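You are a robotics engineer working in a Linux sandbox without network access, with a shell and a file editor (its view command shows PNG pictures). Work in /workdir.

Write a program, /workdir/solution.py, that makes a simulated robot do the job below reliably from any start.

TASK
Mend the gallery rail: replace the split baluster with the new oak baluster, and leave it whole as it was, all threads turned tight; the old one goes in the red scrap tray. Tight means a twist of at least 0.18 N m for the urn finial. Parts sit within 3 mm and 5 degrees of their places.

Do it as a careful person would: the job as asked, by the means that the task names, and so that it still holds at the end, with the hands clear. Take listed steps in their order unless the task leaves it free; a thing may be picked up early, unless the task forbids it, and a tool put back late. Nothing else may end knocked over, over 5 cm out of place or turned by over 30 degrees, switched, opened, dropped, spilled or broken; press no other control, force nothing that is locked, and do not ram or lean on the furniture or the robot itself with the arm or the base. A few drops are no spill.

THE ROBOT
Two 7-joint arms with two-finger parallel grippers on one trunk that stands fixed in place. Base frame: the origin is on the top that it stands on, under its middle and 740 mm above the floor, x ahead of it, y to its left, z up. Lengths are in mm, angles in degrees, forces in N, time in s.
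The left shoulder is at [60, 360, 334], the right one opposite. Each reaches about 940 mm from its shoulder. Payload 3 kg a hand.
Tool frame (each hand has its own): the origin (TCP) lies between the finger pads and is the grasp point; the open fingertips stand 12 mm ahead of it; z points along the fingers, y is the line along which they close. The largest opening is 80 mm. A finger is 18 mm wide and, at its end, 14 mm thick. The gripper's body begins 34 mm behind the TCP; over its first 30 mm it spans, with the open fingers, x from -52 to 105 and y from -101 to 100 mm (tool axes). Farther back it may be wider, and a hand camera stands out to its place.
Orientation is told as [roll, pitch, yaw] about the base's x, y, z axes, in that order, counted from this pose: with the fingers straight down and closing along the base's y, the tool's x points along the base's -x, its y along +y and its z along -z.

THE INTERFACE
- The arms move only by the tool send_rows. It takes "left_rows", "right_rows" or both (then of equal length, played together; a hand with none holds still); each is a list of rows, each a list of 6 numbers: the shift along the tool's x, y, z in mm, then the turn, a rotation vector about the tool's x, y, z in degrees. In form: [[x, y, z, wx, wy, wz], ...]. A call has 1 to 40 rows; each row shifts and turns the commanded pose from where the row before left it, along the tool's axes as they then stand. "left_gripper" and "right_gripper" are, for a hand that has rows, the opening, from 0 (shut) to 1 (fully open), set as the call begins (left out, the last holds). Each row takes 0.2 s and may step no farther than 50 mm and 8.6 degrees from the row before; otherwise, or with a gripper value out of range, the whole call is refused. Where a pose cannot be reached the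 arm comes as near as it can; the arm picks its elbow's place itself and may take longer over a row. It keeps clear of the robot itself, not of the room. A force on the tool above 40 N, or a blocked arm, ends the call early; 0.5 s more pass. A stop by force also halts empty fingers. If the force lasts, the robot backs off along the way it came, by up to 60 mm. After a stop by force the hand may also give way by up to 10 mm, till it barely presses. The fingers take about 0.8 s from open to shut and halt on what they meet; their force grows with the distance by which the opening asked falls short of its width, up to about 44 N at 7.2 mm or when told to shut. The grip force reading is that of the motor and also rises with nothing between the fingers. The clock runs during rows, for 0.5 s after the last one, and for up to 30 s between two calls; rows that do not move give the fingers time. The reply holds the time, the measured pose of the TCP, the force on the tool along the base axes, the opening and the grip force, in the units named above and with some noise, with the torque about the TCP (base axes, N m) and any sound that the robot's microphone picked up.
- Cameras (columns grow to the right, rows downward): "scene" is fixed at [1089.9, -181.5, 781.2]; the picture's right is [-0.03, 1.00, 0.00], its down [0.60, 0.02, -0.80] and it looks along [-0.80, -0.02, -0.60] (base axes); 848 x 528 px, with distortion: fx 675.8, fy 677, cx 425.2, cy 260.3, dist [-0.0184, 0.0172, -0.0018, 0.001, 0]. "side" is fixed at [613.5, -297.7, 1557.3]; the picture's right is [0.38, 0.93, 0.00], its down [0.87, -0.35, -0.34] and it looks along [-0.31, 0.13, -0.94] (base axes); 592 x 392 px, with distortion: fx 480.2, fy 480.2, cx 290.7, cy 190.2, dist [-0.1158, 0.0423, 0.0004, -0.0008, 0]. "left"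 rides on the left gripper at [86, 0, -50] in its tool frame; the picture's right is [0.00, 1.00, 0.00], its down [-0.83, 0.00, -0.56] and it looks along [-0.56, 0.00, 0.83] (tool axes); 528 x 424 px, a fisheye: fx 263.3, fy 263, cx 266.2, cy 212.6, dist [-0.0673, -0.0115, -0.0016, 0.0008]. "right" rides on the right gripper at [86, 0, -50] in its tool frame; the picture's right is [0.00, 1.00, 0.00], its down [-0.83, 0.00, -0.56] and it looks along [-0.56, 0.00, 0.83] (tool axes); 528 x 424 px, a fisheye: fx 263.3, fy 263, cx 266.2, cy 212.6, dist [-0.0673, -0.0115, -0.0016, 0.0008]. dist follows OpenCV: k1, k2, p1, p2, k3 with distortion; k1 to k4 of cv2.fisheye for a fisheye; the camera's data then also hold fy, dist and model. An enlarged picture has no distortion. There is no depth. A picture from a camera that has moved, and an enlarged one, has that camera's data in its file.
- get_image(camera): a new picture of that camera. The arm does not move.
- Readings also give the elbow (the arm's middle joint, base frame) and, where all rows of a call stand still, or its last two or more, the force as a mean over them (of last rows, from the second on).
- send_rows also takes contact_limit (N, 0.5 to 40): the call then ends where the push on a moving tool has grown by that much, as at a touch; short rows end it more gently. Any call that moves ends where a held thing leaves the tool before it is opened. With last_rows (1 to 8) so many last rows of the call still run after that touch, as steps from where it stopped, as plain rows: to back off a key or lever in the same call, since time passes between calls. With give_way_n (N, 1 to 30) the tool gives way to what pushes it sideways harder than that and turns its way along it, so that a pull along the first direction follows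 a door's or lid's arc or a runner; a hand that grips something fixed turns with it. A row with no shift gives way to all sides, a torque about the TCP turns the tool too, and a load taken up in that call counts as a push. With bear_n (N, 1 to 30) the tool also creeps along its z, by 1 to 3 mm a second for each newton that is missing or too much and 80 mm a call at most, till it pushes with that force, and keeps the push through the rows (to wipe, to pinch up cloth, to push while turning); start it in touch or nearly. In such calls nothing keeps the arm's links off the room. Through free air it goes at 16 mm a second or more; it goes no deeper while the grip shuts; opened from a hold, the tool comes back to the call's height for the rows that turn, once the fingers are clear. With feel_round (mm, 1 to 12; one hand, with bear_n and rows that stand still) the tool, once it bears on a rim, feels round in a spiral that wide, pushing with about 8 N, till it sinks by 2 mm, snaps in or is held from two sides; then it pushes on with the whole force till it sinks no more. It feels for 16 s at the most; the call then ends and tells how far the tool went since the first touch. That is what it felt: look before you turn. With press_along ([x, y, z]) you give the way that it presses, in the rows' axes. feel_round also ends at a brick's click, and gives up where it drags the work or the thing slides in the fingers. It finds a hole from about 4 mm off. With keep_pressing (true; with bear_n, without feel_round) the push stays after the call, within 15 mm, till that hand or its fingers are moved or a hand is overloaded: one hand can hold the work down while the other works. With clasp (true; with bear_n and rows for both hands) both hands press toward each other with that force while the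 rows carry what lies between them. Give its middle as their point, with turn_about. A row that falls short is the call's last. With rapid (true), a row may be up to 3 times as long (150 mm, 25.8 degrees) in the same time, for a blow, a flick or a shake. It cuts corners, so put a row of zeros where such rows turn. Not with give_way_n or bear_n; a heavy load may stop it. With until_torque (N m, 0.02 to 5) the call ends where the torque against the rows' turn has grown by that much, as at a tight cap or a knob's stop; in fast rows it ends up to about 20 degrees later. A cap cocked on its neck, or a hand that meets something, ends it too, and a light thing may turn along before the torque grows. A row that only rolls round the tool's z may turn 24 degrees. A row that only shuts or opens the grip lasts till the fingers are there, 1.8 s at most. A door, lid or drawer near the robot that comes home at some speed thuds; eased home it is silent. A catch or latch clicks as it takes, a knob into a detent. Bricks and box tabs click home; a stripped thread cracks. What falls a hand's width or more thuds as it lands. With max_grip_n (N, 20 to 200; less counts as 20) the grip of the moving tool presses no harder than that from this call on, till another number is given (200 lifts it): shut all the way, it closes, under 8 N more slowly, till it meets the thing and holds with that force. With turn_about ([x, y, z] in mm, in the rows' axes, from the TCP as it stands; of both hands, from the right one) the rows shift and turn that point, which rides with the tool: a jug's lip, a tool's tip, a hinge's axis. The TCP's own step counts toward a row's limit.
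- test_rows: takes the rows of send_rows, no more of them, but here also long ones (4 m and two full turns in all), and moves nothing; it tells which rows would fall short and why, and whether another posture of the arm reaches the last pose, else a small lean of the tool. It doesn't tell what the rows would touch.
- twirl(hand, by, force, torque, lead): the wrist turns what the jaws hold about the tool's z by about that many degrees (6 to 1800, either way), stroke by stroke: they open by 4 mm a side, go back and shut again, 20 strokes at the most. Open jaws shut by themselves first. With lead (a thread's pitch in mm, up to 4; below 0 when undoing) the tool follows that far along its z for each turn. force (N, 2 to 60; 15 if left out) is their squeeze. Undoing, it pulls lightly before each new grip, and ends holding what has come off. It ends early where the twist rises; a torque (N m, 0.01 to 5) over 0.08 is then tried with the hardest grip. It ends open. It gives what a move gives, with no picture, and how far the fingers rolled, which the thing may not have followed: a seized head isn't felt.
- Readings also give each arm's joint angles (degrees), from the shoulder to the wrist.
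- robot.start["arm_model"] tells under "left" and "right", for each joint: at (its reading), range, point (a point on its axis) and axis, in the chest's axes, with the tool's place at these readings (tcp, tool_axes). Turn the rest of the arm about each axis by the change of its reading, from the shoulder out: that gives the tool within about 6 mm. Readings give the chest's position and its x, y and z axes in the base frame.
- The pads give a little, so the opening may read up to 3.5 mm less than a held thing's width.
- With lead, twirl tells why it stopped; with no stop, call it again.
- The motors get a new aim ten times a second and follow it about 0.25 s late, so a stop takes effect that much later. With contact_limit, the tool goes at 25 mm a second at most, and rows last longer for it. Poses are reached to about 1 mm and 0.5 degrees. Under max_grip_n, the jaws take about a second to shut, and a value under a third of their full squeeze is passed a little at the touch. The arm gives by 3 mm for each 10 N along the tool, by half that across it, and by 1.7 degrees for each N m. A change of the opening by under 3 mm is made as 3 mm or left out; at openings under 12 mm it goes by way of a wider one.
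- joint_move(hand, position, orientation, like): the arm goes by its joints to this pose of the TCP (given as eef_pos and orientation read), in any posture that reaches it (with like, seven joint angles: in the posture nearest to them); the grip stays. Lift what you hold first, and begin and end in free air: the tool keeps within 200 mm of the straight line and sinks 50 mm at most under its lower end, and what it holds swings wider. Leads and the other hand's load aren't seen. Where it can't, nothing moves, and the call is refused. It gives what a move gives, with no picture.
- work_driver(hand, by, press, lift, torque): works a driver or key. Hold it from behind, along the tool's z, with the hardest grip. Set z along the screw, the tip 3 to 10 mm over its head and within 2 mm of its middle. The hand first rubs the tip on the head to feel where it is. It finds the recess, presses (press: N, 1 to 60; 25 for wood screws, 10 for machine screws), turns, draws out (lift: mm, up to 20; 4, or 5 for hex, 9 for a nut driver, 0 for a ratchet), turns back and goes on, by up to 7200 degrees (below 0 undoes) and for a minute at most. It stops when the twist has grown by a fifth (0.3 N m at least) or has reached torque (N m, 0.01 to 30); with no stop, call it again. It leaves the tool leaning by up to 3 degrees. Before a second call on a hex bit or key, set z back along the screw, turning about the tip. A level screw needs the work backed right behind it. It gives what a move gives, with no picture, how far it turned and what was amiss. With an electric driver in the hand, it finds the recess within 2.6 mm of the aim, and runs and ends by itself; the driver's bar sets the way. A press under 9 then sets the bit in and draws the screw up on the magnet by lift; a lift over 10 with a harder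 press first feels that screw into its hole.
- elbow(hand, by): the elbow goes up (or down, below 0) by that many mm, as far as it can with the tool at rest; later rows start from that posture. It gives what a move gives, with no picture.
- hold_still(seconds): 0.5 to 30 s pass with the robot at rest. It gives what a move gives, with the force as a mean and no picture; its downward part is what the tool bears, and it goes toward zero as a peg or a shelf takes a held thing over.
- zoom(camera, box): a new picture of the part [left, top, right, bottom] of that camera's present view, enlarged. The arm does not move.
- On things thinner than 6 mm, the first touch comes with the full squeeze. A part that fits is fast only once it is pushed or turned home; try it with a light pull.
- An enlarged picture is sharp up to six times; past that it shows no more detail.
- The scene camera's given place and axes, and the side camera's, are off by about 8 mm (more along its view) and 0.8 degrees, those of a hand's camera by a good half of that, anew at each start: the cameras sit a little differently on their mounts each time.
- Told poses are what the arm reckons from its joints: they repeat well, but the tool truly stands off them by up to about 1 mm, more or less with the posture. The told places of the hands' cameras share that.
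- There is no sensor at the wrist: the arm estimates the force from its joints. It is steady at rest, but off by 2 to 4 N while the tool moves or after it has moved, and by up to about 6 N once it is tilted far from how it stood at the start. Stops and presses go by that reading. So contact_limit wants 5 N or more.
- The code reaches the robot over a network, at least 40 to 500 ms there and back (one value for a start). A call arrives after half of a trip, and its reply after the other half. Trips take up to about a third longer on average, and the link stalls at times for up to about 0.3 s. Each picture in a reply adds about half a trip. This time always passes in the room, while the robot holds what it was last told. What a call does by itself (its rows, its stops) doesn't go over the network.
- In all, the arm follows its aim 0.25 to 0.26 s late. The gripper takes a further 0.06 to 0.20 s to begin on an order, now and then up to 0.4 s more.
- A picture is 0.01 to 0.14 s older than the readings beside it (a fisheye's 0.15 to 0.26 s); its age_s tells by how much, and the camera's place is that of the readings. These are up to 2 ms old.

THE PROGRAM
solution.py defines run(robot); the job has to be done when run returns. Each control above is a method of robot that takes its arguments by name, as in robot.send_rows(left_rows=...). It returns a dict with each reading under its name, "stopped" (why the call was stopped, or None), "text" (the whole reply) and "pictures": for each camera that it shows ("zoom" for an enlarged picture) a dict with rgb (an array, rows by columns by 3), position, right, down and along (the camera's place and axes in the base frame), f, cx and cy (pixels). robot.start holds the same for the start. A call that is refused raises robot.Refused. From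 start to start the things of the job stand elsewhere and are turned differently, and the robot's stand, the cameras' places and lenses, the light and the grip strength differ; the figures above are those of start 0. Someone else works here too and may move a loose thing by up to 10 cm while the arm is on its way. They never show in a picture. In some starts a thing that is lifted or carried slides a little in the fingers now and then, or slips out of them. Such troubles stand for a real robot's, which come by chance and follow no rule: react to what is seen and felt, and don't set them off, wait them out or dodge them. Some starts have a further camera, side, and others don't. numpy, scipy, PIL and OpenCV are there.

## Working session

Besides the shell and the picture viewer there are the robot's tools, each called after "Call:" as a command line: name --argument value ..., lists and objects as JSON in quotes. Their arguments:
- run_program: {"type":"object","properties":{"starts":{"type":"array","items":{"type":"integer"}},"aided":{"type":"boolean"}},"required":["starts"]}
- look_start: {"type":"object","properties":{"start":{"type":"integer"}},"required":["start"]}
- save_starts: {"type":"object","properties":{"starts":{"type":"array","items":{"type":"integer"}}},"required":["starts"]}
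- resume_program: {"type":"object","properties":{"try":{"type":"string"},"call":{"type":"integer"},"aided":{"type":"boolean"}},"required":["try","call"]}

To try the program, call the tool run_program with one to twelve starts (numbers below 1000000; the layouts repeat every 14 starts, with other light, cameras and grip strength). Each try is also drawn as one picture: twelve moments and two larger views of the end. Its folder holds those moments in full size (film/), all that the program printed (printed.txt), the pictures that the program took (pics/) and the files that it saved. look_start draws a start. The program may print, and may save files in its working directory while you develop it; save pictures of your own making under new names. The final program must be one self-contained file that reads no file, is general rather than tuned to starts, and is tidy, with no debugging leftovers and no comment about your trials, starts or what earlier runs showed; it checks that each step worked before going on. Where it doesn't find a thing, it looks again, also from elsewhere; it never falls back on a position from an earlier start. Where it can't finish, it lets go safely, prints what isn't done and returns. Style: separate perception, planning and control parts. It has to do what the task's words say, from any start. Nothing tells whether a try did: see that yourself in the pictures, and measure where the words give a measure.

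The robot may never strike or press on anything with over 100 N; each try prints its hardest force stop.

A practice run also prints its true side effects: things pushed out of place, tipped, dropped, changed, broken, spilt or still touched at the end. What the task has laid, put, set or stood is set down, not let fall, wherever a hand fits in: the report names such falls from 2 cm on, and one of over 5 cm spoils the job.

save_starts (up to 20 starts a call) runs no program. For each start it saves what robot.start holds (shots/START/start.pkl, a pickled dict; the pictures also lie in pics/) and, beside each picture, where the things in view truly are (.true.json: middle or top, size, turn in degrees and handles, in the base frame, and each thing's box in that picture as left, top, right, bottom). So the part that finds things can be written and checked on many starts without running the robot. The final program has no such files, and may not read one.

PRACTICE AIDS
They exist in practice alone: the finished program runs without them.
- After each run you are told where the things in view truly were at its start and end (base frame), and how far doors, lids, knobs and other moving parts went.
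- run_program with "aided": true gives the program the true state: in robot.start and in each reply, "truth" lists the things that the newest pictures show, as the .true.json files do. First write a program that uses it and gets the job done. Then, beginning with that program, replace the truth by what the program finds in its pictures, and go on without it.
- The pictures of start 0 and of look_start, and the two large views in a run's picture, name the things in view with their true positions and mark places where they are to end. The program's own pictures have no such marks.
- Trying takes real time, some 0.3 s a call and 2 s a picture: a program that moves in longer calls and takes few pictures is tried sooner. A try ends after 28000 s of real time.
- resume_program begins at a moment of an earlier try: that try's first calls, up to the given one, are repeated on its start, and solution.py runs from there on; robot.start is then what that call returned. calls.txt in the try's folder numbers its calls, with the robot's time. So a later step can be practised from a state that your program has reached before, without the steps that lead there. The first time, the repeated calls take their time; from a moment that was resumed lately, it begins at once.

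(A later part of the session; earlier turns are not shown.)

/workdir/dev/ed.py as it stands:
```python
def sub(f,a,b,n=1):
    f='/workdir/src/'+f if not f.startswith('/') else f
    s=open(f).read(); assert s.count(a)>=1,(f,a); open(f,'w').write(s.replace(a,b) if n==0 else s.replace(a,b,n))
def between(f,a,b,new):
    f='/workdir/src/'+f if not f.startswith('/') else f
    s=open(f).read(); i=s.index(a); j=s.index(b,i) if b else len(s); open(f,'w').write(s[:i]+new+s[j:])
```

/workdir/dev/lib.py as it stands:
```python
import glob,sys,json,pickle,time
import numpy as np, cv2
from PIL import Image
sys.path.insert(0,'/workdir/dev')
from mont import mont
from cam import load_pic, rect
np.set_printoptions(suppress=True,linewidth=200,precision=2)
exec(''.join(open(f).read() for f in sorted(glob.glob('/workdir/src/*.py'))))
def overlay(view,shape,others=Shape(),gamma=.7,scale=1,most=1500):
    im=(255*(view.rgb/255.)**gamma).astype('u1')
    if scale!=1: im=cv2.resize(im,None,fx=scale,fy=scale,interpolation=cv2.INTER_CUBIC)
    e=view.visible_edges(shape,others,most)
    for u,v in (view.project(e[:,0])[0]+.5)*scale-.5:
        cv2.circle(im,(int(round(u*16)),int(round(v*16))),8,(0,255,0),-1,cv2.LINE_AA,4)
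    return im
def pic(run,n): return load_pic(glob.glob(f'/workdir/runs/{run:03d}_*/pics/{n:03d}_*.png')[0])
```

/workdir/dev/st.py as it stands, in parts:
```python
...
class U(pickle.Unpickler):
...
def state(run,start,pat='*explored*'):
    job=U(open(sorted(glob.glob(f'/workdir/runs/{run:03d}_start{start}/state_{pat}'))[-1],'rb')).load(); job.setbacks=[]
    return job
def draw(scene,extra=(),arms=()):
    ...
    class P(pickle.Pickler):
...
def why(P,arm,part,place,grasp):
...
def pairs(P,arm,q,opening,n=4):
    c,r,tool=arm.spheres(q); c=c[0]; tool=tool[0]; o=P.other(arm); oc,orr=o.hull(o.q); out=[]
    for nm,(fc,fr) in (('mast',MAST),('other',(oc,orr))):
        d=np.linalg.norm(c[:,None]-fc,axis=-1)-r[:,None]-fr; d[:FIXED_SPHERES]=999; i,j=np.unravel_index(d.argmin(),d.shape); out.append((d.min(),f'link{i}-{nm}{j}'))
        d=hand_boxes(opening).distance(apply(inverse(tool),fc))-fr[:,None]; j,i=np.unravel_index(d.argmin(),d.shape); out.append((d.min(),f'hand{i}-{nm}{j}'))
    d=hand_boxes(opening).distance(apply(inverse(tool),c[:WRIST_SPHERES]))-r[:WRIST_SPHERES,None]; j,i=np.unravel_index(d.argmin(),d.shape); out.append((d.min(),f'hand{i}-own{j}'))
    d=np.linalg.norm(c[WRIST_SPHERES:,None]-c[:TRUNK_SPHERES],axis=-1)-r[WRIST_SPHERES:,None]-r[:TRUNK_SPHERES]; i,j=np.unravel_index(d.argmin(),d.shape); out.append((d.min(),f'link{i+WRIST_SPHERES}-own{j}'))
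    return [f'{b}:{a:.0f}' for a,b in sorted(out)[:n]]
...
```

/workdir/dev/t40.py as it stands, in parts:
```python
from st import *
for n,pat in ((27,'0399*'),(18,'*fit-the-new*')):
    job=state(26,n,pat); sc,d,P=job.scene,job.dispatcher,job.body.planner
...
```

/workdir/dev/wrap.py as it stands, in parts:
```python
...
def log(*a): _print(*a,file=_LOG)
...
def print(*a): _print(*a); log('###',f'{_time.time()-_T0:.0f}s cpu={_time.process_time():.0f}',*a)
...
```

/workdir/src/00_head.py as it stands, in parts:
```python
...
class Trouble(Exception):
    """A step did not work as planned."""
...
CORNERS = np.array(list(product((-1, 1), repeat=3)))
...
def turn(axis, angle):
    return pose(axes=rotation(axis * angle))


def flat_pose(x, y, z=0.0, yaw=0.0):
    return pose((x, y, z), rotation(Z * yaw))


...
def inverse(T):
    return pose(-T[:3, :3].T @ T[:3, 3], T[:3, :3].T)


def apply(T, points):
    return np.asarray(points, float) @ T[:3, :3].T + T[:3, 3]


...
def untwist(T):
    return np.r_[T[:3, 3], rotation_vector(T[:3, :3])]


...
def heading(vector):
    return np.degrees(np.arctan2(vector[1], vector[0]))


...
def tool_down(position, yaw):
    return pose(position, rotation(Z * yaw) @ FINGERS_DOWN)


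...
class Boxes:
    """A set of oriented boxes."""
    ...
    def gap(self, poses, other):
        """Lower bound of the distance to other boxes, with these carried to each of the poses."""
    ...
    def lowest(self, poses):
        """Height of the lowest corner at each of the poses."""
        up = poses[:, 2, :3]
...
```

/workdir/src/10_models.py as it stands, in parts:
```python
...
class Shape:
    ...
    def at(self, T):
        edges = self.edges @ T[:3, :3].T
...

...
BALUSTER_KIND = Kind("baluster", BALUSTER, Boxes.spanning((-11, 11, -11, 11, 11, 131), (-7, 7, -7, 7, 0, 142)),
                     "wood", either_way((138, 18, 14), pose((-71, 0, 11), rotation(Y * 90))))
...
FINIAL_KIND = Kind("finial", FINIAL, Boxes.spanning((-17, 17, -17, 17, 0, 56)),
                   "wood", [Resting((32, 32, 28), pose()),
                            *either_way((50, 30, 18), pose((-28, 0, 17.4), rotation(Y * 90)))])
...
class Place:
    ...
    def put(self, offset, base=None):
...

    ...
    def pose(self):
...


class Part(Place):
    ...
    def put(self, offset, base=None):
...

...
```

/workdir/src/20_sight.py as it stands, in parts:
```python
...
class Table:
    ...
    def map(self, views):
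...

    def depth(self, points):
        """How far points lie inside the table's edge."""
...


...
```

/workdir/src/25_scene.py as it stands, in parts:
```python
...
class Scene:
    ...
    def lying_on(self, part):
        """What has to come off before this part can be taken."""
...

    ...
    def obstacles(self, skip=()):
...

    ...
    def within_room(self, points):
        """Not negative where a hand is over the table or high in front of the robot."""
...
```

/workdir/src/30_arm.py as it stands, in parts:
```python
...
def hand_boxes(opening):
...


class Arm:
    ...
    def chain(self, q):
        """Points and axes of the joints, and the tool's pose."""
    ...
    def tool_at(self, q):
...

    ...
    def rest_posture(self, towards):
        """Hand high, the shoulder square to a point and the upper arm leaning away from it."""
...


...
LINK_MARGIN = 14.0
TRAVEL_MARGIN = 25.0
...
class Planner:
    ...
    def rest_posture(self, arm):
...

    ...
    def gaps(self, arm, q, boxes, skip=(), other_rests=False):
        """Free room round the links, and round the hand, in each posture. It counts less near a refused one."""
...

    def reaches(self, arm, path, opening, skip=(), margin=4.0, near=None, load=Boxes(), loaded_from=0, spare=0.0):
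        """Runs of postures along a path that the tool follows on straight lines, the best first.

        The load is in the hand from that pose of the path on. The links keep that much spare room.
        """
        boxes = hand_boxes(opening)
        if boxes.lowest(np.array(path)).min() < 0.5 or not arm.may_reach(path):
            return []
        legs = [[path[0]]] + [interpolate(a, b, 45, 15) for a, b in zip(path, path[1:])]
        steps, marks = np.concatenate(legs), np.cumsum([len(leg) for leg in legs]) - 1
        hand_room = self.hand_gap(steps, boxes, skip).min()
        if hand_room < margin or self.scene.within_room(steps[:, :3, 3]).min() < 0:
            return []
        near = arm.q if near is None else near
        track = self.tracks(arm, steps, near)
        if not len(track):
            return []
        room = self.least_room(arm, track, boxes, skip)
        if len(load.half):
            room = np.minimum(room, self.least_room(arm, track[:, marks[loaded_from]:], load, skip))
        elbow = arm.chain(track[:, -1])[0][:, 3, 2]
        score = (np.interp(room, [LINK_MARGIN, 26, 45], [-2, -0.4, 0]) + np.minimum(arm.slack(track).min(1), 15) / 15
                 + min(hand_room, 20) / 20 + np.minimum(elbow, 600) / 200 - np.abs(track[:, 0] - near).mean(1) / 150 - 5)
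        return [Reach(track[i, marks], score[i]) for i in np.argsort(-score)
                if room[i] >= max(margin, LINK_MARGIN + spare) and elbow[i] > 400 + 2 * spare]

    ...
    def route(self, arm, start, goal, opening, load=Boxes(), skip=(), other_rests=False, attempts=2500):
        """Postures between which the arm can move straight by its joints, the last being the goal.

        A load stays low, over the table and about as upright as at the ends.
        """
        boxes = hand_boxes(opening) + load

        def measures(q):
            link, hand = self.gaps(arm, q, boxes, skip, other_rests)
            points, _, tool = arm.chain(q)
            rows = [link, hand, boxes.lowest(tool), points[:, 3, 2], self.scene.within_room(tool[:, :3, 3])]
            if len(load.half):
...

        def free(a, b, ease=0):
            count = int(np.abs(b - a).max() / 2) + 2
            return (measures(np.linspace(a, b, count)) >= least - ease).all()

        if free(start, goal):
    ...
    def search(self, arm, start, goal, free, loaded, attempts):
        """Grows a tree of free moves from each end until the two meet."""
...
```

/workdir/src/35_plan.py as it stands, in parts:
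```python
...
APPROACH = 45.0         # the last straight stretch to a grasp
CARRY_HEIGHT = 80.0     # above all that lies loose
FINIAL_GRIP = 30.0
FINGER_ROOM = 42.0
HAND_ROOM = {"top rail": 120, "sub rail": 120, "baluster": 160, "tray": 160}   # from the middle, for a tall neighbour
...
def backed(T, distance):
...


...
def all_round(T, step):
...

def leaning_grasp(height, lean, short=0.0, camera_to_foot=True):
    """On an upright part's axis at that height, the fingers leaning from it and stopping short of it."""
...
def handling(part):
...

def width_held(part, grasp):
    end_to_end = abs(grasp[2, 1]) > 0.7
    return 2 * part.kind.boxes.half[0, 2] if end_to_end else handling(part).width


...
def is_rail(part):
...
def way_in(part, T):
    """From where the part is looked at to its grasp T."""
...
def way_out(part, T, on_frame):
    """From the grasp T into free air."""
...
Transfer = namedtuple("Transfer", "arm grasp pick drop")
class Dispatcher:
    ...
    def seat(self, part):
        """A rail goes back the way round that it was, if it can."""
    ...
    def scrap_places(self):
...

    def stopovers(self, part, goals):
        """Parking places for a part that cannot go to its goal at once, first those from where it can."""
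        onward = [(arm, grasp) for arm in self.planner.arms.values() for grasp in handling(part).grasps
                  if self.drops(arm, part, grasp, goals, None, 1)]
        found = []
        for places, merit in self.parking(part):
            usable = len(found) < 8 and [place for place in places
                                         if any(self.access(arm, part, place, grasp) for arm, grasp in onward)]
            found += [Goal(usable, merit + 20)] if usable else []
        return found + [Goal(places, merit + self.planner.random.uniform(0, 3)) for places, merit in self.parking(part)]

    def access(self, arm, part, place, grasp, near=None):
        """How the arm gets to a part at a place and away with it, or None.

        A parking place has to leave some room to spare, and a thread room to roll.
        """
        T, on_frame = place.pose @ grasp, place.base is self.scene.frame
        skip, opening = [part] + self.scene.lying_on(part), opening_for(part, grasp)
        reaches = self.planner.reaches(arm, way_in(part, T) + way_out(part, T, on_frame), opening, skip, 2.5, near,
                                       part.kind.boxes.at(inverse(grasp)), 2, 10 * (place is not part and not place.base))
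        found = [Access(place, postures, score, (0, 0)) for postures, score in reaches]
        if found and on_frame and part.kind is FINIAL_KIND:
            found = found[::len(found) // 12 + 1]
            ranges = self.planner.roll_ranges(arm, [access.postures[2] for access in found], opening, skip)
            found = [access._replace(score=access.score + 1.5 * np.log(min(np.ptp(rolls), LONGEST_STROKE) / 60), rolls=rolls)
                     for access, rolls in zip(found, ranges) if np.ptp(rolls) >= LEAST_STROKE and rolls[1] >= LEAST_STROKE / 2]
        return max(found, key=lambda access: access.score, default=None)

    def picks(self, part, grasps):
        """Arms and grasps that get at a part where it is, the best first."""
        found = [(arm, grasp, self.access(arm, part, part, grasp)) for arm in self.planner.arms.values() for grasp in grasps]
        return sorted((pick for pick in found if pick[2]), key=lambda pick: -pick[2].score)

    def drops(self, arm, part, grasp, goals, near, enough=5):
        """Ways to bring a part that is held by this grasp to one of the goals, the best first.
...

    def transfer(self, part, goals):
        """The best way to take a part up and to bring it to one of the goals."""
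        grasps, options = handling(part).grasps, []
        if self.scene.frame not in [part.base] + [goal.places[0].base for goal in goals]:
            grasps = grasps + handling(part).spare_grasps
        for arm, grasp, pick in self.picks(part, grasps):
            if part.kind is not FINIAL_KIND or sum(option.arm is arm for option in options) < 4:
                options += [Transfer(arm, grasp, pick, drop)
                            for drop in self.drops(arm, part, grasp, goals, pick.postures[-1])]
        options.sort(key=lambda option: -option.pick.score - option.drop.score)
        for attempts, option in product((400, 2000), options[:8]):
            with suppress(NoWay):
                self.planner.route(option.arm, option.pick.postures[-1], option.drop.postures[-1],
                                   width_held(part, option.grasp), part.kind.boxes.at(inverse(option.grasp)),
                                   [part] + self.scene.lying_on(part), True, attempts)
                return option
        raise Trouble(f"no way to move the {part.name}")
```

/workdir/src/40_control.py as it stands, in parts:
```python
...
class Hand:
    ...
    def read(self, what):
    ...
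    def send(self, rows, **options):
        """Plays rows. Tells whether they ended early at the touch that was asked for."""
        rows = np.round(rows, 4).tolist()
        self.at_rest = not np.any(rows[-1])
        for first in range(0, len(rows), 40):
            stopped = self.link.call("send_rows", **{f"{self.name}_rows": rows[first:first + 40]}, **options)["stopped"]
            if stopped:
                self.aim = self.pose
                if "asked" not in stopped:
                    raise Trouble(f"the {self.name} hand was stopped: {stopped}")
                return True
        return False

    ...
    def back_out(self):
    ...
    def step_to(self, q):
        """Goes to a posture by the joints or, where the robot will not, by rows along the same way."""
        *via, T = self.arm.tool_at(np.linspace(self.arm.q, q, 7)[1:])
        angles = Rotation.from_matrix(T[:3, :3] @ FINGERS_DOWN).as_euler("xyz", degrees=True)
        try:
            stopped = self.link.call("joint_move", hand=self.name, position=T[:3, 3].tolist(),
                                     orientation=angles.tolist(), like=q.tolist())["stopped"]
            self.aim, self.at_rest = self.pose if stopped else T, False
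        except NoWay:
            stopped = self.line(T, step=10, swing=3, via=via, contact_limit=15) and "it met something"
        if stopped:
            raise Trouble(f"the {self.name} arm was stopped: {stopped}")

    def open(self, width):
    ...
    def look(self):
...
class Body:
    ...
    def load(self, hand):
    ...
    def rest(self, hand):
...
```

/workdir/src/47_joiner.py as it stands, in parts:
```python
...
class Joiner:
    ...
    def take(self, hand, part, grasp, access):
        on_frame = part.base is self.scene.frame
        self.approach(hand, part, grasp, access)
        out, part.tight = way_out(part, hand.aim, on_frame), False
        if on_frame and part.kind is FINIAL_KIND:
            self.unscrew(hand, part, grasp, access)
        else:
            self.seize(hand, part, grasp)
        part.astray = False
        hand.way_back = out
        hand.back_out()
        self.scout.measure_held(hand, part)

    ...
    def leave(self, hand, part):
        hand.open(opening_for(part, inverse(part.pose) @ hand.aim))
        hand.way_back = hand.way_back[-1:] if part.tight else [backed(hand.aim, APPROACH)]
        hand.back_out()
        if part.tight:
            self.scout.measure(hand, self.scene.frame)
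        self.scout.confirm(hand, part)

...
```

View /workdir/runs/035_start43/film.png

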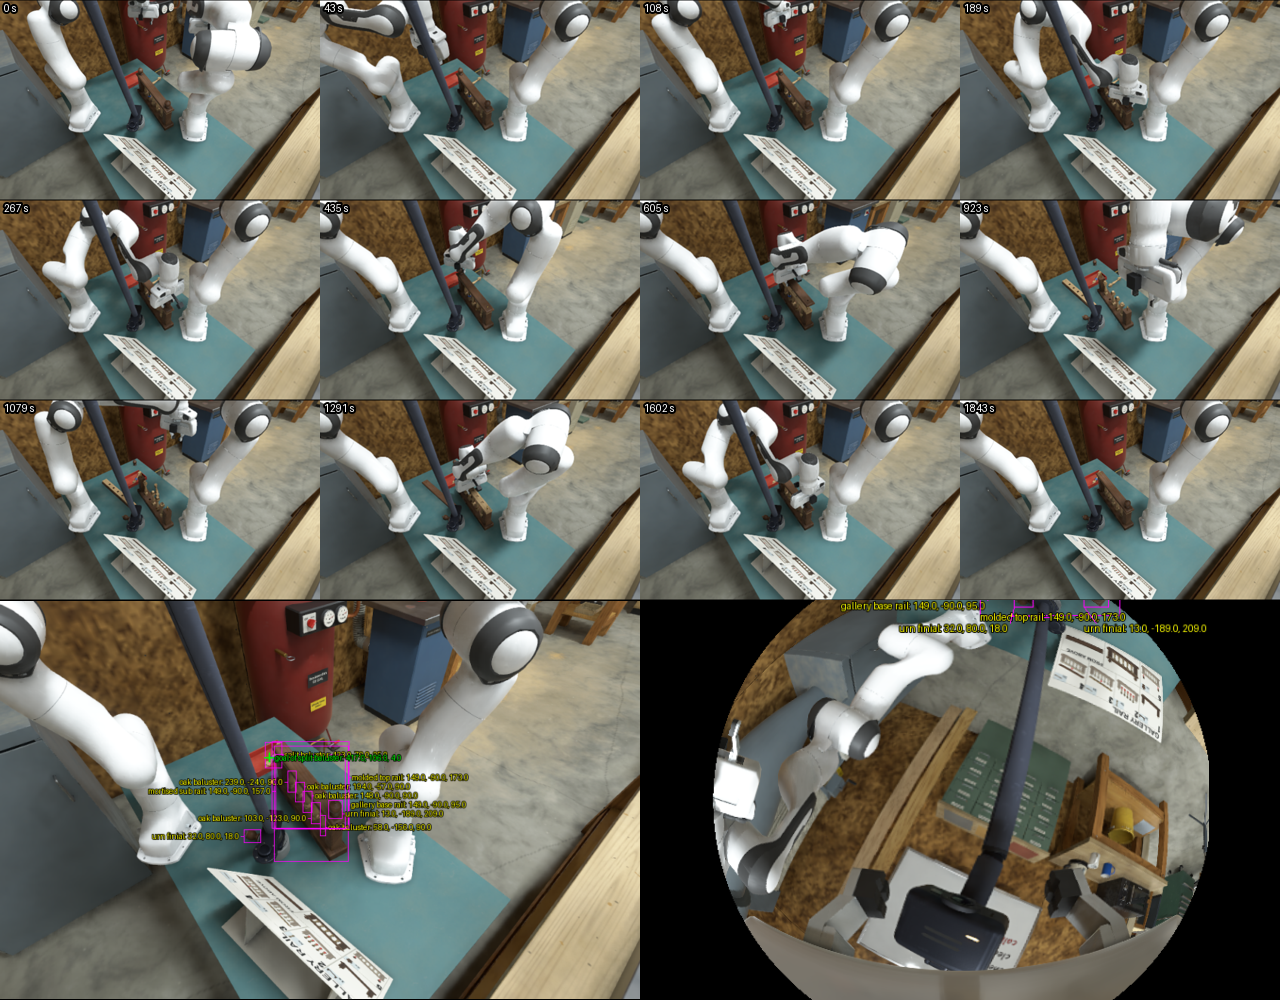

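```bash
cd /workdir/dev; cat > /tmp/t5.py <<'E'
from st import *
from collections import Counter
j=state(35,43,'1009*'); sc=j.scene; P=j.body.planner; d=j.dispatcher
for a in P.arms.values(): a.q=P.rest_posture(a)
for part in (sc.split,[f for f in sc.finials if f.base is None][0]):
    print(part.name,part.middle,'axis',part.pose[:3,2],'x',part.pose[:3,0], 'in tray',apply(inverse(sc.tray.pose)@part.pose,[Z*0,Z*142]).round())
    G=handling(part).grasps+handling(part).spare_grasps
    for arm in P.arms.values():
        for i,g in enumerate(G):
            w=why(P,arm,part,part,g)
            if w not in('low','far'): print(arm.name[0],i,'z',(part.pose@g)[:3,2].round(1),w)
cv2.imwrite('/tmp/m.png',draw(sc)[...,::-1])
E
OMP_NUM_THREADS=1 PYTHONPATH=.:$PYTHONPATH python3 /tmp/t5.py | cut -c1-170
```

```text
split baluster [423.66  79.48  25.33] axis [ 0.95 -0.26  0.18] x [ 0.17 -0.06 -0.98] in tray [[ 38.  48.  13.]
 [-83. -20.  38.]]
l 0 z [-0.4  0.1 -0.9] hand -3@3/6
l 4 z [-0.5  0.1 -0.9] hand -4@2/5
l 8 z [-0.4  0.1 -0.9] hand -4@3/6
l 12 z [ 0.2 -0.1 -1. ] hand -2@2/5
l 16 z [ 0.2 -0.1 -1. ] hand -2@2/5
l 20 z [ 0.7 -0.2 -0.7] hand -27@0/6
l 24 z [-0.4  0.1 -0.9] hand -14@3/6
l 28 z [ 0.2 -0.1 -1. ] hand -19@0/6
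l 32 z [ 0.2 -0.1 -1. ] hand -19@0/6
l 36 z [ 0.7 -0.2 -0.7] hand -34@5/6
l 40 z [-0.4  0.1 -0.9] hand 1@3/6
l 44 z [ 0.2 -0.1 -1. ] hand -0@1/6
l 48 z [ 0.2 -0.1 -1. ] hand -0@1/6
l 52 z [ 0.7 -0.2 -0.7] hand -30@5/6
r 0 z [-0.4  0.1 -0.9] hand -3@3/6
r 4 z [-0.5  0.1 -0.9] hand -4@2/5
r 8 z [-0.4  0.1 -0.9] hand -4@3/6
r 12 z [ 0.2 -0.1 -1. ] hand -2@2/5
r 16 z [ 0.2 -0.1 -1. ] hand -2@2/5
r 20 z [ 0.7 -0.2 -0.7] hand -27@0/6
r 24 z [-0.4  0.1 -0.9] hand -14@3/6
r 28 z [ 0.2 -0.1 -1. ] hand -19@0/6
r 32 z [ 0.2 -0.1 -1. ] hand -19@0/6
r 36 z [ 0.7 -0.2 -0.7] hand -34@5/6
r 40 z [-0.4  0.1 -0.9] hand 1@3/6
r 44 z [ 0.2 -0.1 -1. ] hand -0@1/6
r 48 z [ 0.2 -0.1 -1. ] hand -0@1/6
r 52 z [ 0.7 -0.2 -0.7] hand -30@5/6
finial [31.97 81.27 17.41] axis [0.28 0.96 0.  ] x [-0.  0. -1.] in tray [[244. 313.  18.]
 [312. 188.  18.]]
l 28 z [-0.1 -0.4 -0.9] notrack [4, 6, 4, 8]
l 29 z [-0.  0. -1.] n=8 room [-21. -23. -50. -16.] load 4 elbow 622 q=[ 113.   24.  -31.  152. -120.  -14.  -81.]
l 30 z [-0.  0. -1.] n=5 room [15.  9. -7. 17.] load 4 elbow 544 q=[ 15. -53. 113. 164. 101.  49. -72.]
l 31 z [ 0.1  0.4 -0.9] n=38 room [-34. -33. -35. -19.] load -33 elbow 651 q=[ 46.  22.  43. 156. -36.  38.  18.]
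l 32 z [ 0.2  0.7 -0.7] n=46 room [-42. -48. -55. -36.] load -47 elbow 571 q=[ 34.  47.  56. 140. -45.  74.  29.]
l 33 z [-0.  0. -1.] n=4 room [-27. -33. -42. -26.] load 4 elbow 615 q=[ 124.   26.  -42.  156. -101.  -18.  -10.]
l 34 z [ 0.4 -0.1 -0.9] n=8 room [-33. -34. -39. -36.] load 4 elbow 656 q=[137.  17. -38. 163. -85.  15. -11.]
l 35 z [ 0.7 -0.2 -0.7] hand -11@0/5
l 36 z [-0.  0. -1.] n=9 room [-27. -33. -42. -26.] load 4 elbow 543 q=[ 14. -54. 114. 164. 101.  49.  18.]
l 37 z [-0.4  0.1 -0.9] n=21 room [-20. -27. -41.  -5.] load 4 elbow 651 q=[ 32.  22.  51. 167.  32.  11.  35.]
l 38 z [-0.7  0.2 -0.7] hand -1@0/5
r 12 z [-0.2 -0.8 -0.6] n=41 room [-66. -57. -34. -22.] load -34 elbow 542 q=[ 88.  46.   0. 102.  11.  85.   8.]
r 20 z [-0.1 -0.5 -0.9] n=37 room [ 8. 18. 19. 19.] load 4 elbow 603 q=[  75.   32.   15.  126.   -1.   51. -163.]
r 28 z [-0.1 -0.4 -0.9] n=46 room [ 16.  10. -14.   1.] load 4 elbow 607 q=[ 71.  31.  19. 128.  -4.  47.  19.]
r 29 z [-0.  0. -1.] n=48 room [-42. -45. -50. -43.] load 4 elbow 356 q=[  1. -88. 105. 138. 100.  78. -32.]
r 30 z [-0.  0. -1.] n=32 room [15.  9. -7. 17.] load 4 elbow 451 q=[  12.   70.   70.  138.  -91.   62. -107.]
r 31 z [ 0.1  0.4 -0.9] n=40 room [-34. -33. -35. -19.] load -33 elbow 627 q=[  90.   26.   -1.  136. -136.    8.  -30.]
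r 32 z [ 0.2  0.7 -0.7] n=19 room [-42. -46. -55. -36.] load -47 elbow 632 q=[ 121.   26.  -21.  144. -155.   31.    4.]
r 33 z [-0.  0. -1.] n=46 room [-29. -33. -42. -29.] load 0 elbow 629 q=[ 67.  26.  20. 144. -37.  15. -43.]
r 34 z [ 0.4 -0.1 -0.9] n=43 room [-46. -51. -53. -52.] load -45 elbow 620 q=[129.  29. -28. 138. -17.  29. -45.]
r 35 z [ 0.7 -0.2 -0.7] hand -11@0/5
r 36 z [-0.  0. -1.] n=17 room [-27. -33. -42. -26.] load 4 elbow 390 q=[   8.   82.   73.  138.  -97.   72. -198.]
r 37 z [-0.4  0.1 -0.9] n=29 room [-20. -27. -41.  -5.] load 4 elbow 605 q=[ 37.  37.  45. 148.   3.   3.  88.]
r 38 z [-0.7  0.2 -0.7] hand -1@0/5
```

```bash
cd /workdir; cat > /tmp/sl.py <<'E'
import re,glob
runs=0
for f in sorted(glob.glob('/workdir/runs/0[23]*/log.txt')):
    L=open(f).read().split('\n'); step=''; n=0
    if any('Step: find the parts' in l for l in L): runs+=1
    for i,l in enumerate(L):
        if 'Step:' in l: step=l.split('Step: ')[1]
        if 'TROUBLE' in l and ('left the t' in l or 'has left' in l):
            prev=[x for x in L[:i] if x.startswith('#') and ' p=' in x]
            k=max((j for j,x in enumerate(prev) if 'max_grip_n=200' in x),default=0)
            p=re.search(r'p=(\[[^\]]*\])',prev[-1])[1]; key={'finial':'urn','top rail':'mold','sub rail':'mort','split baluster':'split','new baluster':'oak'}
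            kk=next((v for a,v in key.items() if a in step),'')
            T=next((t for x in L[i:i+400] if 'TRUTH' in x for t in x.split()[1:] if t.startswith(kk) and not(kk=='oak' and ',90]' in t)),'?')
            print(f[14:25],step[:24].ljust(24),prev[-1].split()[2][:5],'calls after grip',len(prev)-1-k,p,T)
print(runs)
E
python3 /tmp/sl.py
```

```text
023_start8/ take off the finial      joint calls after grip 7 [448.2,230.9,222.5] urnfinia[372,-5,18]/49/90
025_start5/ fit the top rail         send_ calls after grip 1 [421.0,399.0,57.8] moldedto[421,400,9]/140/0
025_start8/ take off the finial      joint calls after grip 5 [422.9,61.6,242.8] urnfinia[418,60,28]/97/0
026_start17 take off the finial      send_ calls after grip 17 [172.0,-277.6,218.6] urnfinia[188,-257,215]/33/0
026_start18 scrap the split baluster joint calls after grip 6 [460.0,9.4,111.2] splitbal[427,43,29]/29/77
026_start18 fit the top rail         send_ calls after grip 1 [249.5,210.2,95.4] moldedto[253,206,9]/31/0
026_start24 take off the top rail    send_ calls after grip 8 [250.0,260.4,62.9] moldedto[251,262,9]/35/0
026_start27 scrap the split baluster joint calls after grip 6 [491.9,27.9,96.2] splitbal[442,62,28]/-140/77
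029_start27 take off the finial      joint calls after grip 7 [216.8,-162.3,273.2] urnfinia[-220,-128,-722]/88/90
030_start32 fit the new baluster     send_ calls after grip 1 [412.6,-148.3,87.1] oakbalus[406,-97,11]/-152/90
031_start35 fit the new baluster     joint calls after grip 6 [352.7,45.2,207.0] oakbalus[292,-48,11]/-1/90
031_start35 fit the finial           send_ calls after grip 1 [150.7,-221.0,74.8] urnfinia[151,-221,28]/83/0
031_start37 fit the sub rail         send_ calls after grip 1 [260.3,259.4,113.3] mortised[252,266,25]/50/0
031_start40 scrap the split baluster joint calls after grip 4 [341.9,-1.2,196.7] splitbal[319,-70,11]/-9/90
031_start40 fit the finial           joint calls after grip 4 [515.4,465.8,275.6] urnfinia[1620,417,-722]/-50/90
035_start43 take off the finial      send_ calls after grip 3 [284.3,8.1,249.4] urnfinia[32,80,18]/164/90
035_start43 scrap the split baluster joint calls after grip 6 [488.7,23.5,97.9] splitbal[423,79,25]/-16/80
035_start43 fit the new baluster     joint calls after grip 5 [284.3,-116.7,191.2] oakbalus[309,-94,11]/104/90
035_start43 fit the top rail         send_ calls after grip 1 [249.1,190.2,88.5] moldedto[247,190,9]/51/0
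035_start45 fit the new baluster     joint calls after grip 3 [340.1,138.5,112.5] oakbalus[268,164,11]/128/90
035_start47 fit the new baluster     send_ calls after grip 1 [398.5,-85.7,96.5] oakbalus[391,-47,11]/19/90
44
```

```bash
cd /workdir/dev; cat > /tmp/e.py <<'E'
from ed import *
f='30_arm.py'
between(f,'        A load stays low, over the table','        def free(a, b','''        Only close to an end may the hand have as little room as it has there.
        A load stays low, over the table and about as upright as at the ends.
        """
        boxes, places = hand_boxes(opening) + load, arm.tool_at([start, goal])[:, :3, 3]

        def measures(q):
            link, hand = self.gaps(arm, q, boxes, skip, other_rests)
            points, _, tool = arm.chain(q)
            under_way = np.linalg.norm(tool[:, None, :3, 3] - places, axis=2).min(1) > 60
            rows = [link, hand, np.where(under_way, hand, np.inf), boxes.lowest(tool), points[:, 3, 2],
                    self.scene.within_room(tool[:, :3, 3])]
            if len(load.half):
                rows += [self.scene.table.depth(tool[:, :3, 3]), -tool[:, 2, 2] * 100, -tool[:, 2, 3]]
            return np.transpose(rows)

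        ends = measures(np.array([start, goal])).min(0)
        wanted = np.array([TRAVEL_MARGIN, TRAVEL_MARGIN, 20, 70, 450, 0, 40, 85, -380][:len(ends)])
        least = np.minimum(wanted, ends - np.array([1, 1, 0, 5, 30, 20, 10, 12, 40][:len(ends)]))

''')
sub(f,'''            return (measures(np.linspace(a, b, count)) >= least - ease).all()
''','''            return (measures(np.linspace(a, b, count)) >= least - ease * (least >= wanted)).all()
''')
sub(f,'''load=Boxes(), loaded_from=0, spare=0.0):''','''load=Boxes(), loaded_from=0,
                spare=0.0, lenience=0.0):''')
sub(f,'''The links keep that much spare room.
''','''The links keep that much spare room;
        the load may come nearer to the robot than they do, by the lenience.
''')
sub(f,'''track[:, marks[loaded_from]:], load, skip))''','''track[:, marks[loaded_from]:], load, skip) + lenience)''')
f='35_plan.py'
sub(f,'''        reaches = self.planner.reaches(arm, way_in(part, T) + way_out(part, T, on_frame), opening, skip, 2.5, near,
                                       part.kind.boxes.at(inverse(grasp)), 2, 10 * (place is not part and not place.base))
''','''        parking, lying = (place.base is None and (place is part) == now for now in (False, True))
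        reaches = self.planner.reaches(arm, way_in(part, T) + way_out(part, T, on_frame), opening, skip, 2.5, near,
                                       part.kind.boxes.at(inverse(grasp)), 2, 10 * parking, 20 * lying)
''')
between(f,'    def transfer(self',None,'''    def transfer(self, part, goals):
        """The best way to take a part up and to bring it to one of the goals."""
        usual, spare = handling(part).grasps, handling(part).spare_grasps
        on_frame = self.scene.frame in [part.base] + [goal.places[0].base for goal in goals]
        for grasps in [usual] if on_frame else [usual + spare, awkward_grasps(part)]:
            options = []
            for arm, grasp, pick in self.picks(part, grasps):
                if sum(option.arm is arm for option in options) < (4 if part.kind is FINIAL_KIND else 40):
                    options += [Transfer(arm, grasp, pick, drop)
                                for drop in self.drops(arm, part, grasp, goals, pick.postures[-1])]
            options.sort(key=lambda option: -option.pick.score - option.drop.score)
            for attempts, option in product((400, 2000), options[:8]):
                with suppress(NoWay):
                    self.planner.route(option.arm, option.pick.postures[-1], option.drop.postures[-1],
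                                       width_held(part, option.grasp), part.kind.boxes.at(inverse(option.grasp)),
                                       [part] + self.scene.lying_on(part), True, attempts)
                    return option
        raise Trouble(f"no way to move the {part.name}")
''')
sub(f,'''def width_held(''','''def awkward_grasps(part):
    """A close-set family of grasps, for a part that has fallen where there is little room."""
    if is_rail(part):
        return [T for x, height, lean in product((0, -40, 40), (15, 18), range(-45, 46, 15))
                for T in all_round(tool_down((x, 0, height), 0) @ turn(Y, lean), 180)]
    leans = list(product(range(30, 151, 15), (True, False)))
    if part.kind is BALUSTER_KIND:
        return [T for (height, step), (lean, side), short in product(((20, 90), (123, 90), (54, 30), (68, 30)), leans, (6, 10))
                for T in all_round(leaning_grasp(height, lean, short, side), step)]
    return ([T for (lean, side), short in product(leans, (4, 9)) for T in all_round(leaning_grasp(30, lean, short, side), 15)]
            + [leaning_grasp(28, 90, 4) @ turn(Z, side) @ turn(Y, lean) for side in (-90, 90) for lean in range(-60, 61, 15)])


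def width_held(''')
f='40_control.py'
sub(f,'''        *via, T = self.arm.tool_at(np.linspace(self.arm.q, q, 7)[1:])
''','''        before, *via, T = self.arm.tool_at(np.linspace(self.arm.q, q, 7))
''')
sub(f,'''        if stopped:
            raise Trouble(f"the {self.name} arm was stopped: {stopped}")
''','''        if stopped:
            if "held thing" not in stopped:
                self.way_back = [before]
                self.arm.refused = np.r_[self.arm.refused, [self.arm.q] * 3]
            raise Trouble(f"the {self.name} arm was stopped: {stopped}")
''')
f='47_joiner.py'
sub(f,'''        hand.way_back = hand.way_back[-1:] if part.tight else [backed(hand.aim, APPROACH)]
''','''        grasp = backed(hand.way_back[-1], -way_out(part, pose(), True)[-1][2, 3]) if part.tight else hand.aim
        hand.way_back = [backed(grasp, -handling(part).look[2, 3] if part.kind is FINIAL_KIND else APPROACH)]
''')
E
PYTHONPATH=. python3 /tmp/e.py; grep -n "way_back" ../src/47_joiner.py
```

```text
41:        hand.way_back = [near]
63:        hand.way_back = out
87:        grasp = backed(hand.way_back[-1], -way_out(part, pose(), True)[-1][2, 3]) if part.tight else hand.aim
88:        hand.way_back = [backed(grasp, -handling(part).look[2, 3] if part.kind is FINIAL_KIND else APPROACH)]
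98:        hand.way_back = way_out(part, T, False)
110:        hand.way_back = [backed(hand.aim, APPROACH)]
123:            hand.way_back = way_out(part, T, True)
164:            hand.way_back = [raised(T, 30)]
180:        hand.way_back = way_out(part, T, True)
```

```bash
cd /workdir/dev; cat > /tmp/e.py <<'E'
from ed import *
sub('30_arm.py','least - ease * (least >= wanted)','least - ease')
between('47_joiner.py','        grasp = backed(hand.way_back[-1]','        hand.back_out()\n        if part.tight','''        clear = hand.way_back[-1] if part.tight else backed(hand.aim, APPROACH)
        hand.way_back = [backed(clear, FINIAL_TIP if part.kind is FINIAL_KIND else 0)]
''')
sub('35_plan.py','FINIAL_GRIP = 30.0\n','FINIAL_GRIP, FINIAL_TIP = 30.0, 26.0   # its height under and over the grasp\n')
sub('35_plan.py','''        parking, lying = (place.base is None and (place is part) == now for now in (False, True))
''','''        parking, lying = place.base is None and place is not part, place.base is None and place is part
''')
E
PYTHONPATH=. python3 /tmp/e.py; cat > /tmp/t6.py <<'E'
from st import *
j=state(35,43,'1009*'); sc=j.scene; P=j.body.planner; d=j.dispatcher
for a in P.arms.values(): a.q=P.rest_posture(a)
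fin=[f for f in sc.finials if f.base is None][0]
for part,goals in ((sc.split,d.scrap_places()),(fin,d.seat(fin))):
  for k in range(4):
    t0=time.process_time(); how='direct'
    try: t=d.transfer(part,goals)
    except Trouble:
        how='stopover'
        try: t=d.transfer(part,d.stopovers(part,goals))
        except Trouble as e: print(part.name,e); break
    part.put(t.drop.place.pose); print(part.name,how,t.arm.name,'grasp',untwist(t.grasp).round(),'to',part.middle,part.pose[:3,2],'%.1f %.1f %.0fs'%(t.pick.score,t.drop.score,time.process_time()-t0),flush=True)
    if how=='direct': break
E
OMP_NUM_THREADS=1 PYTHONPATH=.:$PYTHONPATH python3 /tmp/t6.py
```

```text
split baluster direct left grasp [-10.   0.  71.  -0. 105.  -0.] to [417.5  105.31  14.93] [ 0.71 -0.7   0.  ] -0.9 -0.3 15s
finial no way to move the finial
```

```bash
cd /workdir/dev; cat > /tmp/t5.py <<'E'
from st import *
import re
j=state(35,43,'1009*'); sc=j.scene; P=j.body.planner; d=j.dispatcher
for a in P.arms.values(): a.q=P.rest_posture(a)
part=[f for f in sc.finials if f.base is None][0]
G=handling(part).grasps+handling(part).spare_grasps+awkward_grasps(part); out=[]
for arm in P.arms.values():
    for i,g in enumerate(G):
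        w=why(P,arm,part,part,g)
        if w.startswith('n='):
            r=min(map(float,re.search(r'room \[([^\]]*)',w)[1].split())); out.append((r,arm.name[0],i,(part.pose@g)[:3,2].round(1),w,arm,g))
for o in sorted(out,key=lambda o:-o[0])[:10]:
    q=np.array(re.search(r'q=\[([^\]]*)',o[4])[1].split(),float); print(*o[1:5],pairs(P,o[5],q,56,2))
E
OMP_NUM_THREADS=1 PYTHONPATH=.:$PYTHONPATH python3 /tmp/t5.py | cut -c1-200; grep -h "REFUSED\|fell short" ../runs/03*/log.txt | cut -c1-90 | sed 's/^#[0-9]* //; s/{.*//' | sort | uniq -c
```

```text
l 422 [ 0.2 -0.3 -0.9] n=2 room [10. 15. 12. 28.] load 4 elbow 621 q=[ 18. -50. 126. 164. 133.  24. -88.] ['hand2-mast30:14', 'link27-own8:35']
r 20 [-0.1 -0.5 -0.9] n=40 room [ 8. 18. 19. 23.] load 4 elbow 600 q=[  67.   33.   22.  126.   -6.   51. -160.] ['hand2-mast30:17', 'link22-mast7:27']
r 399 [-0.1 -0.2 -1. ] n=35 room [23. 17.  6. 14.] load 4 elbow 565 q=[  31.   46.   55.  132.  -50.   47. -129.] ['link24-mast5:10', 'hand2-mast30:11']
r 375 [-0.1 -0.2 -1. ] n=32 room [46. 30.  5. 31.] load 4 elbow 413 q=[  15.   77.   72.  129.  -77.   74. -116.] ['hand2-mast30:9', 'link24-mast4:31']
l 400 [-0.3 -0.2 -0.9] n=1 room [49. 28.  3. 31.] load 4 elbow 633 q=[   5.   42.   46.  160. -122.   10.   63.] ['hand2-mast30:4', 'link31-mast30:53']
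r 303 [-0.1 -0.5 -0.9] n=31 room [ 3. 13. 23. 21.] load 4 elbow 583 q=[  51.   40.   38.  123.  -19.   56. -150.] ['hand2-mast30:25', 'link24-mast5:39']
r 400 [-0.3 -0.2 -0.9] n=23 room [38. 26.  3. 17.] load 4 elbow 622 q=[  62.   28.   25.  138.   12.   29. -181.] ['hand2-mast30:2', 'link24-mast5:4']
r 422 [ 0.2 -0.3 -0.9] n=38 room [18. 11.  3.  2.] load 0 elbow 503 q=[ -16.  -60.  117.  127.   55.   61. -191.] ['link25-mast5:9', 'hand2-mast29:15']
l 518 [ 0.2 -0.1 -1. ] n=11 room [14. 13. -3. 15.] load 4 elbow 423 q=[ 34. -74. 118. 165. 103.  55. -53.] ['hand2-mast29:-1', 'link31-mast2:21']
r 255 [-0.1 -0.5 -0.9] n=52 room [ 3. 13. -3.  6.] load 4 elbow 489 q=[ 28.  62.  62. 121. -48.  71.  49.] ['hand3-mast0:-6', 'link27-other8:39']
      3 joint_move REFUSED it found no way there; nothing moved 
```

```bash
cd /workdir/dev; cat > /tmp/e.py <<'E'
from ed import *
f='35_plan.py'
sub(f,'def access(self, arm, part, place, grasp, near=None):','def access(self, arm, part, place, grasp, near=None, spare=0.0):')
sub(f,'2, 10 * parking, 20 * lying)','2, spare + 10 * parking, 20 * lying)')
sub(f,'def picks(self, part, grasps):','def picks(self, part, grasps, spare=0.0):')
sub(f,'''        found = [(arm, grasp, self.access(arm, part, part, grasp)) for arm in self.planner.arms.values() for grasp in grasps]
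''','''        found = [(arm, grasp, self.access(arm, part, part, grasp, spare=spare))
                 for arm, grasp in product(self.planner.arms.values(), grasps)]
''')
between(f,'        usual, spare = handling(part).grasps','                if sum(option.arm','''        if self.scene.frame in [part.base] + [goal.places[0].base for goal in goals]:
            choices = [(handling(part).grasps, 0)]
        else:
            plain = handling(part).grasps + handling(part).spare_grasps
            choices = [(plain, 0), (plain + awkward_grasps(part), -8)]
        for grasps, spare in choices:
            options = []
            for arm, grasp, pick in self.picks(part, grasps, spare):
''')
sub('30_arm.py','np.interp(room, [LINK_MARGIN, 26, 45], [-2, -0.4, 0])','np.interp(room, [0, LINK_MARGIN, 26, 45], [-9, -2, -0.4, 0])')
E
PYTHONPATH=. python3 /tmp/e.py; OMP_NUM_THREADS=1 PYTHONPATH=.:$PYTHONPATH python3 /tmp/t6.py
cat > /tmp/mc.py <<'E'
from st import *
rng=np.random.default_rng(int(sys.argv[2])); what=sys.argv[1]
runs=[(30,s) for s in range(28,35)]+[(31,s) for s in (35,36,38,39,40,41)]+[(35,s) for s in range(44,49)]
tally={}
for trial in range(int(sys.argv[3])):
    run,start=runs[rng.integers(len(runs))]
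    pat={'finial':'*take-off-the-finial*','baluster':'*fit-the-new*','rail':'*fit-the-top-rail*'}[what]
    j=state(run,start,pat); sc=j.scene; P=j.body.planner; d=j.dispatcher
    for a in P.arms.values(): a.q=P.rest_posture(a)
    part={'finial':[f for f in sc.finials if f.base is sc.frame][:1],'baluster':[sc.new],'rail':[sc.top_rail]}[what][0]
    c=(sc.frame.pose@part.seat)[:3,3]
    while True:
        xy=c[:2]+rng.normal(0,140,2); rest=part.kind.restings[-1]; T=flat_pose(*xy,0,rng.uniform(0,360))@rest.pose; part.put(T)
        m=part.middle; pts=apply(T,part.kind.boxes.centre[-1]+part.kind.boxes.half[-1]*CORNERS)
        if part.kind.boxes.gap(T[None],sc.obstacles([part]))[0]>0 and sc.table.depth(pts).min()>10 and np.linalg.norm(pts[:,:2],axis=1).min()>58 and min(np.linalg.norm(pts-a.foot,axis=1).min() for a in P.arms.values())>115: break
    t0=time.process_time(); plain=handling(part).grasps+handling(part).spare_grasps
    r='plain' if d.picks(part,plain) else 'awkward' if d.picks(part,plain+awkward_grasps(part),-8) else 'NONE'
    tally[r]=tally.get(r,0)+1
    if r=='NONE':
        L=inverse(sc.frame.pose); ax=L[:3,:3]@T[:3,0 if is_rail(part) else 2]
        print(start,'at',m[:2].round(),'in frame',apply(L,m)[:2].round(),'yaw %.0f'%heading(ax),'gap %.0f'%part.kind.boxes.gap(T[None],sc.obstacles([part]))[0],'%.0fs'%(time.process_time()-t0),flush=True)
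print(what,tally)
E
(OMP_NUM_THREADS=1 PYTHONPATH=.:$PYTHONPATH timeout 500 python3 /tmp/mc.py finial 0 70 > /tmp/o1 2>&1 &  OMP_NUM_THREADS=1 PYTHONPATH=.:$PYTHONPATH timeout 500 python3 /tmp/mc.py baluster 0 50 > /tmp/o2 2>&1; wait); cat /tmp/o1 /tmp/o2
```

```text
split baluster direct left grasp [-10.   0.  71.  -0. 105.  -0.] to [417.5  105.31  14.93] [ 0.71 -0.7   0.  ] -0.9 -0.3 15s
finial stopover right grasp [ -6.   0.  33. 154.  -0.  93.] to [140. 160.  28.] [0. 0. 1.] -5.5 21.5 51s
finial direct right grasp [  0.   0.  30.  90. 156.   0.] to [283.36   9.42 209.94] [ 0. -0.  1.] -0.2 1.2 4s
44 at [ 161. -245.] in frame [-142.   99.] yaw 83 gap 35 2s
45 at [102.  90.] in frame [200.  64.] yaw -23 gap 10 1s
39 at [266. -61.] in frame [  5. -67.] yaw 52 gap 1 1s
39 at [251. 253.] in frame [315. -20.] yaw 56 gap 8 1s
35 at [291.  -9.] in frame [-25. -68.] yaw -143 gap 4 1s
47 at [371.  68.] in frame [ 230. -126.] yaw -41 gap 9 1s
41 at [383. 145.] in frame [329.  10.] yaw -130 gap 2 1s
39 at [288.  67.] in frame [134. -76.] yaw -153 gap 14 0s
30 at [107. 125.] in frame [226.  31.] yaw -69 gap 6 0s
29 at [ 85. -19.] in frame [-9. 95.] yaw -167 gap 38 1s
30 at [ 294. -113.] in frame [-59. -70.] yaw 110 gap 4 0s
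44 at [102. -34.] in frame [77. 87.] yaw -19 gap 28 1s
33 at [285.  35.] in frame [152. -73.] yaw 140 gap 8 0s
39 at [129. -32.] in frame [19. 72.] yaw 127 gap 5 1s
45 at [181. 138.] in frame [246. -16.] yaw 45 gap 15 1s
36 at [423. 164.] in frame [241.  11.] yaw -155 gap 8 1s
finial {'awkward': 14, 'plain': 40, 'NONE': 16}
46 at [282. 180.] in frame [292.  14.] yaw -33 gap 3 1s
32 at [  4. -31.] in frame [-33. 144.] yaw 142 gap 11 5s
33 at [-11.  55.] in frame [ -3. 179.] yaw -73 gap 28 7s
47 at [ 63. 236.] in frame [188. 223.] yaw 131 gap 39 14s
38 at [ 179. -238.] in frame [ -91. -136.] yaw 90 gap 6 3s
45 at [240. -95.] in frame [ 13. -71.] yaw -160 gap 6 1s
44 at [  8. 126.] in frame [259. 124.] yaw 74 gap 32 5s
33 at [130. 229.] in frame [221. 165.] yaw -22 gap 0 7s
47 at [141.  79.] in frame [105.  68.] yaw 171 gap 14 1s
28 at [276. -99.] in frame [104. -74.] yaw 165 gap 14 0s
48 at [ 24. 121.] in frame [-21. 197.] yaw 82 gap 35 0s
31 at [ -70. -198.] in frame [-85. 241.] yaw -129 gap 70 7s
41 at [-23. 234.] in frame [ 96. 353.] yaw 72 gap 74 13s
39 at [ 46. -26.] in frame [ 18. 156.] yaw 179 gap 16 13s
41 at [115.  55.] in frame [ 73. 128.] yaw 80 gap 21 7s
36 at [274. 116.] in frame [103.  86.] yaw -9 gap 31 0s
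32 at [ 37. 239.] in frame [216. 256.] yaw -64 gap 20 11s
39 at [30. 20.] in frame [ 62. 177.] yaw -129 gap 78 15s
30 at [-25. -71.] in frame [ 83. 219.] yaw -161 gap 154 16s
30 at [ -22. -104.] in frame [ 51. 227.] yaw 74 gap 123 20s
baluster {'plain': 26, 'awkward': 4, 'NONE': 20}
```

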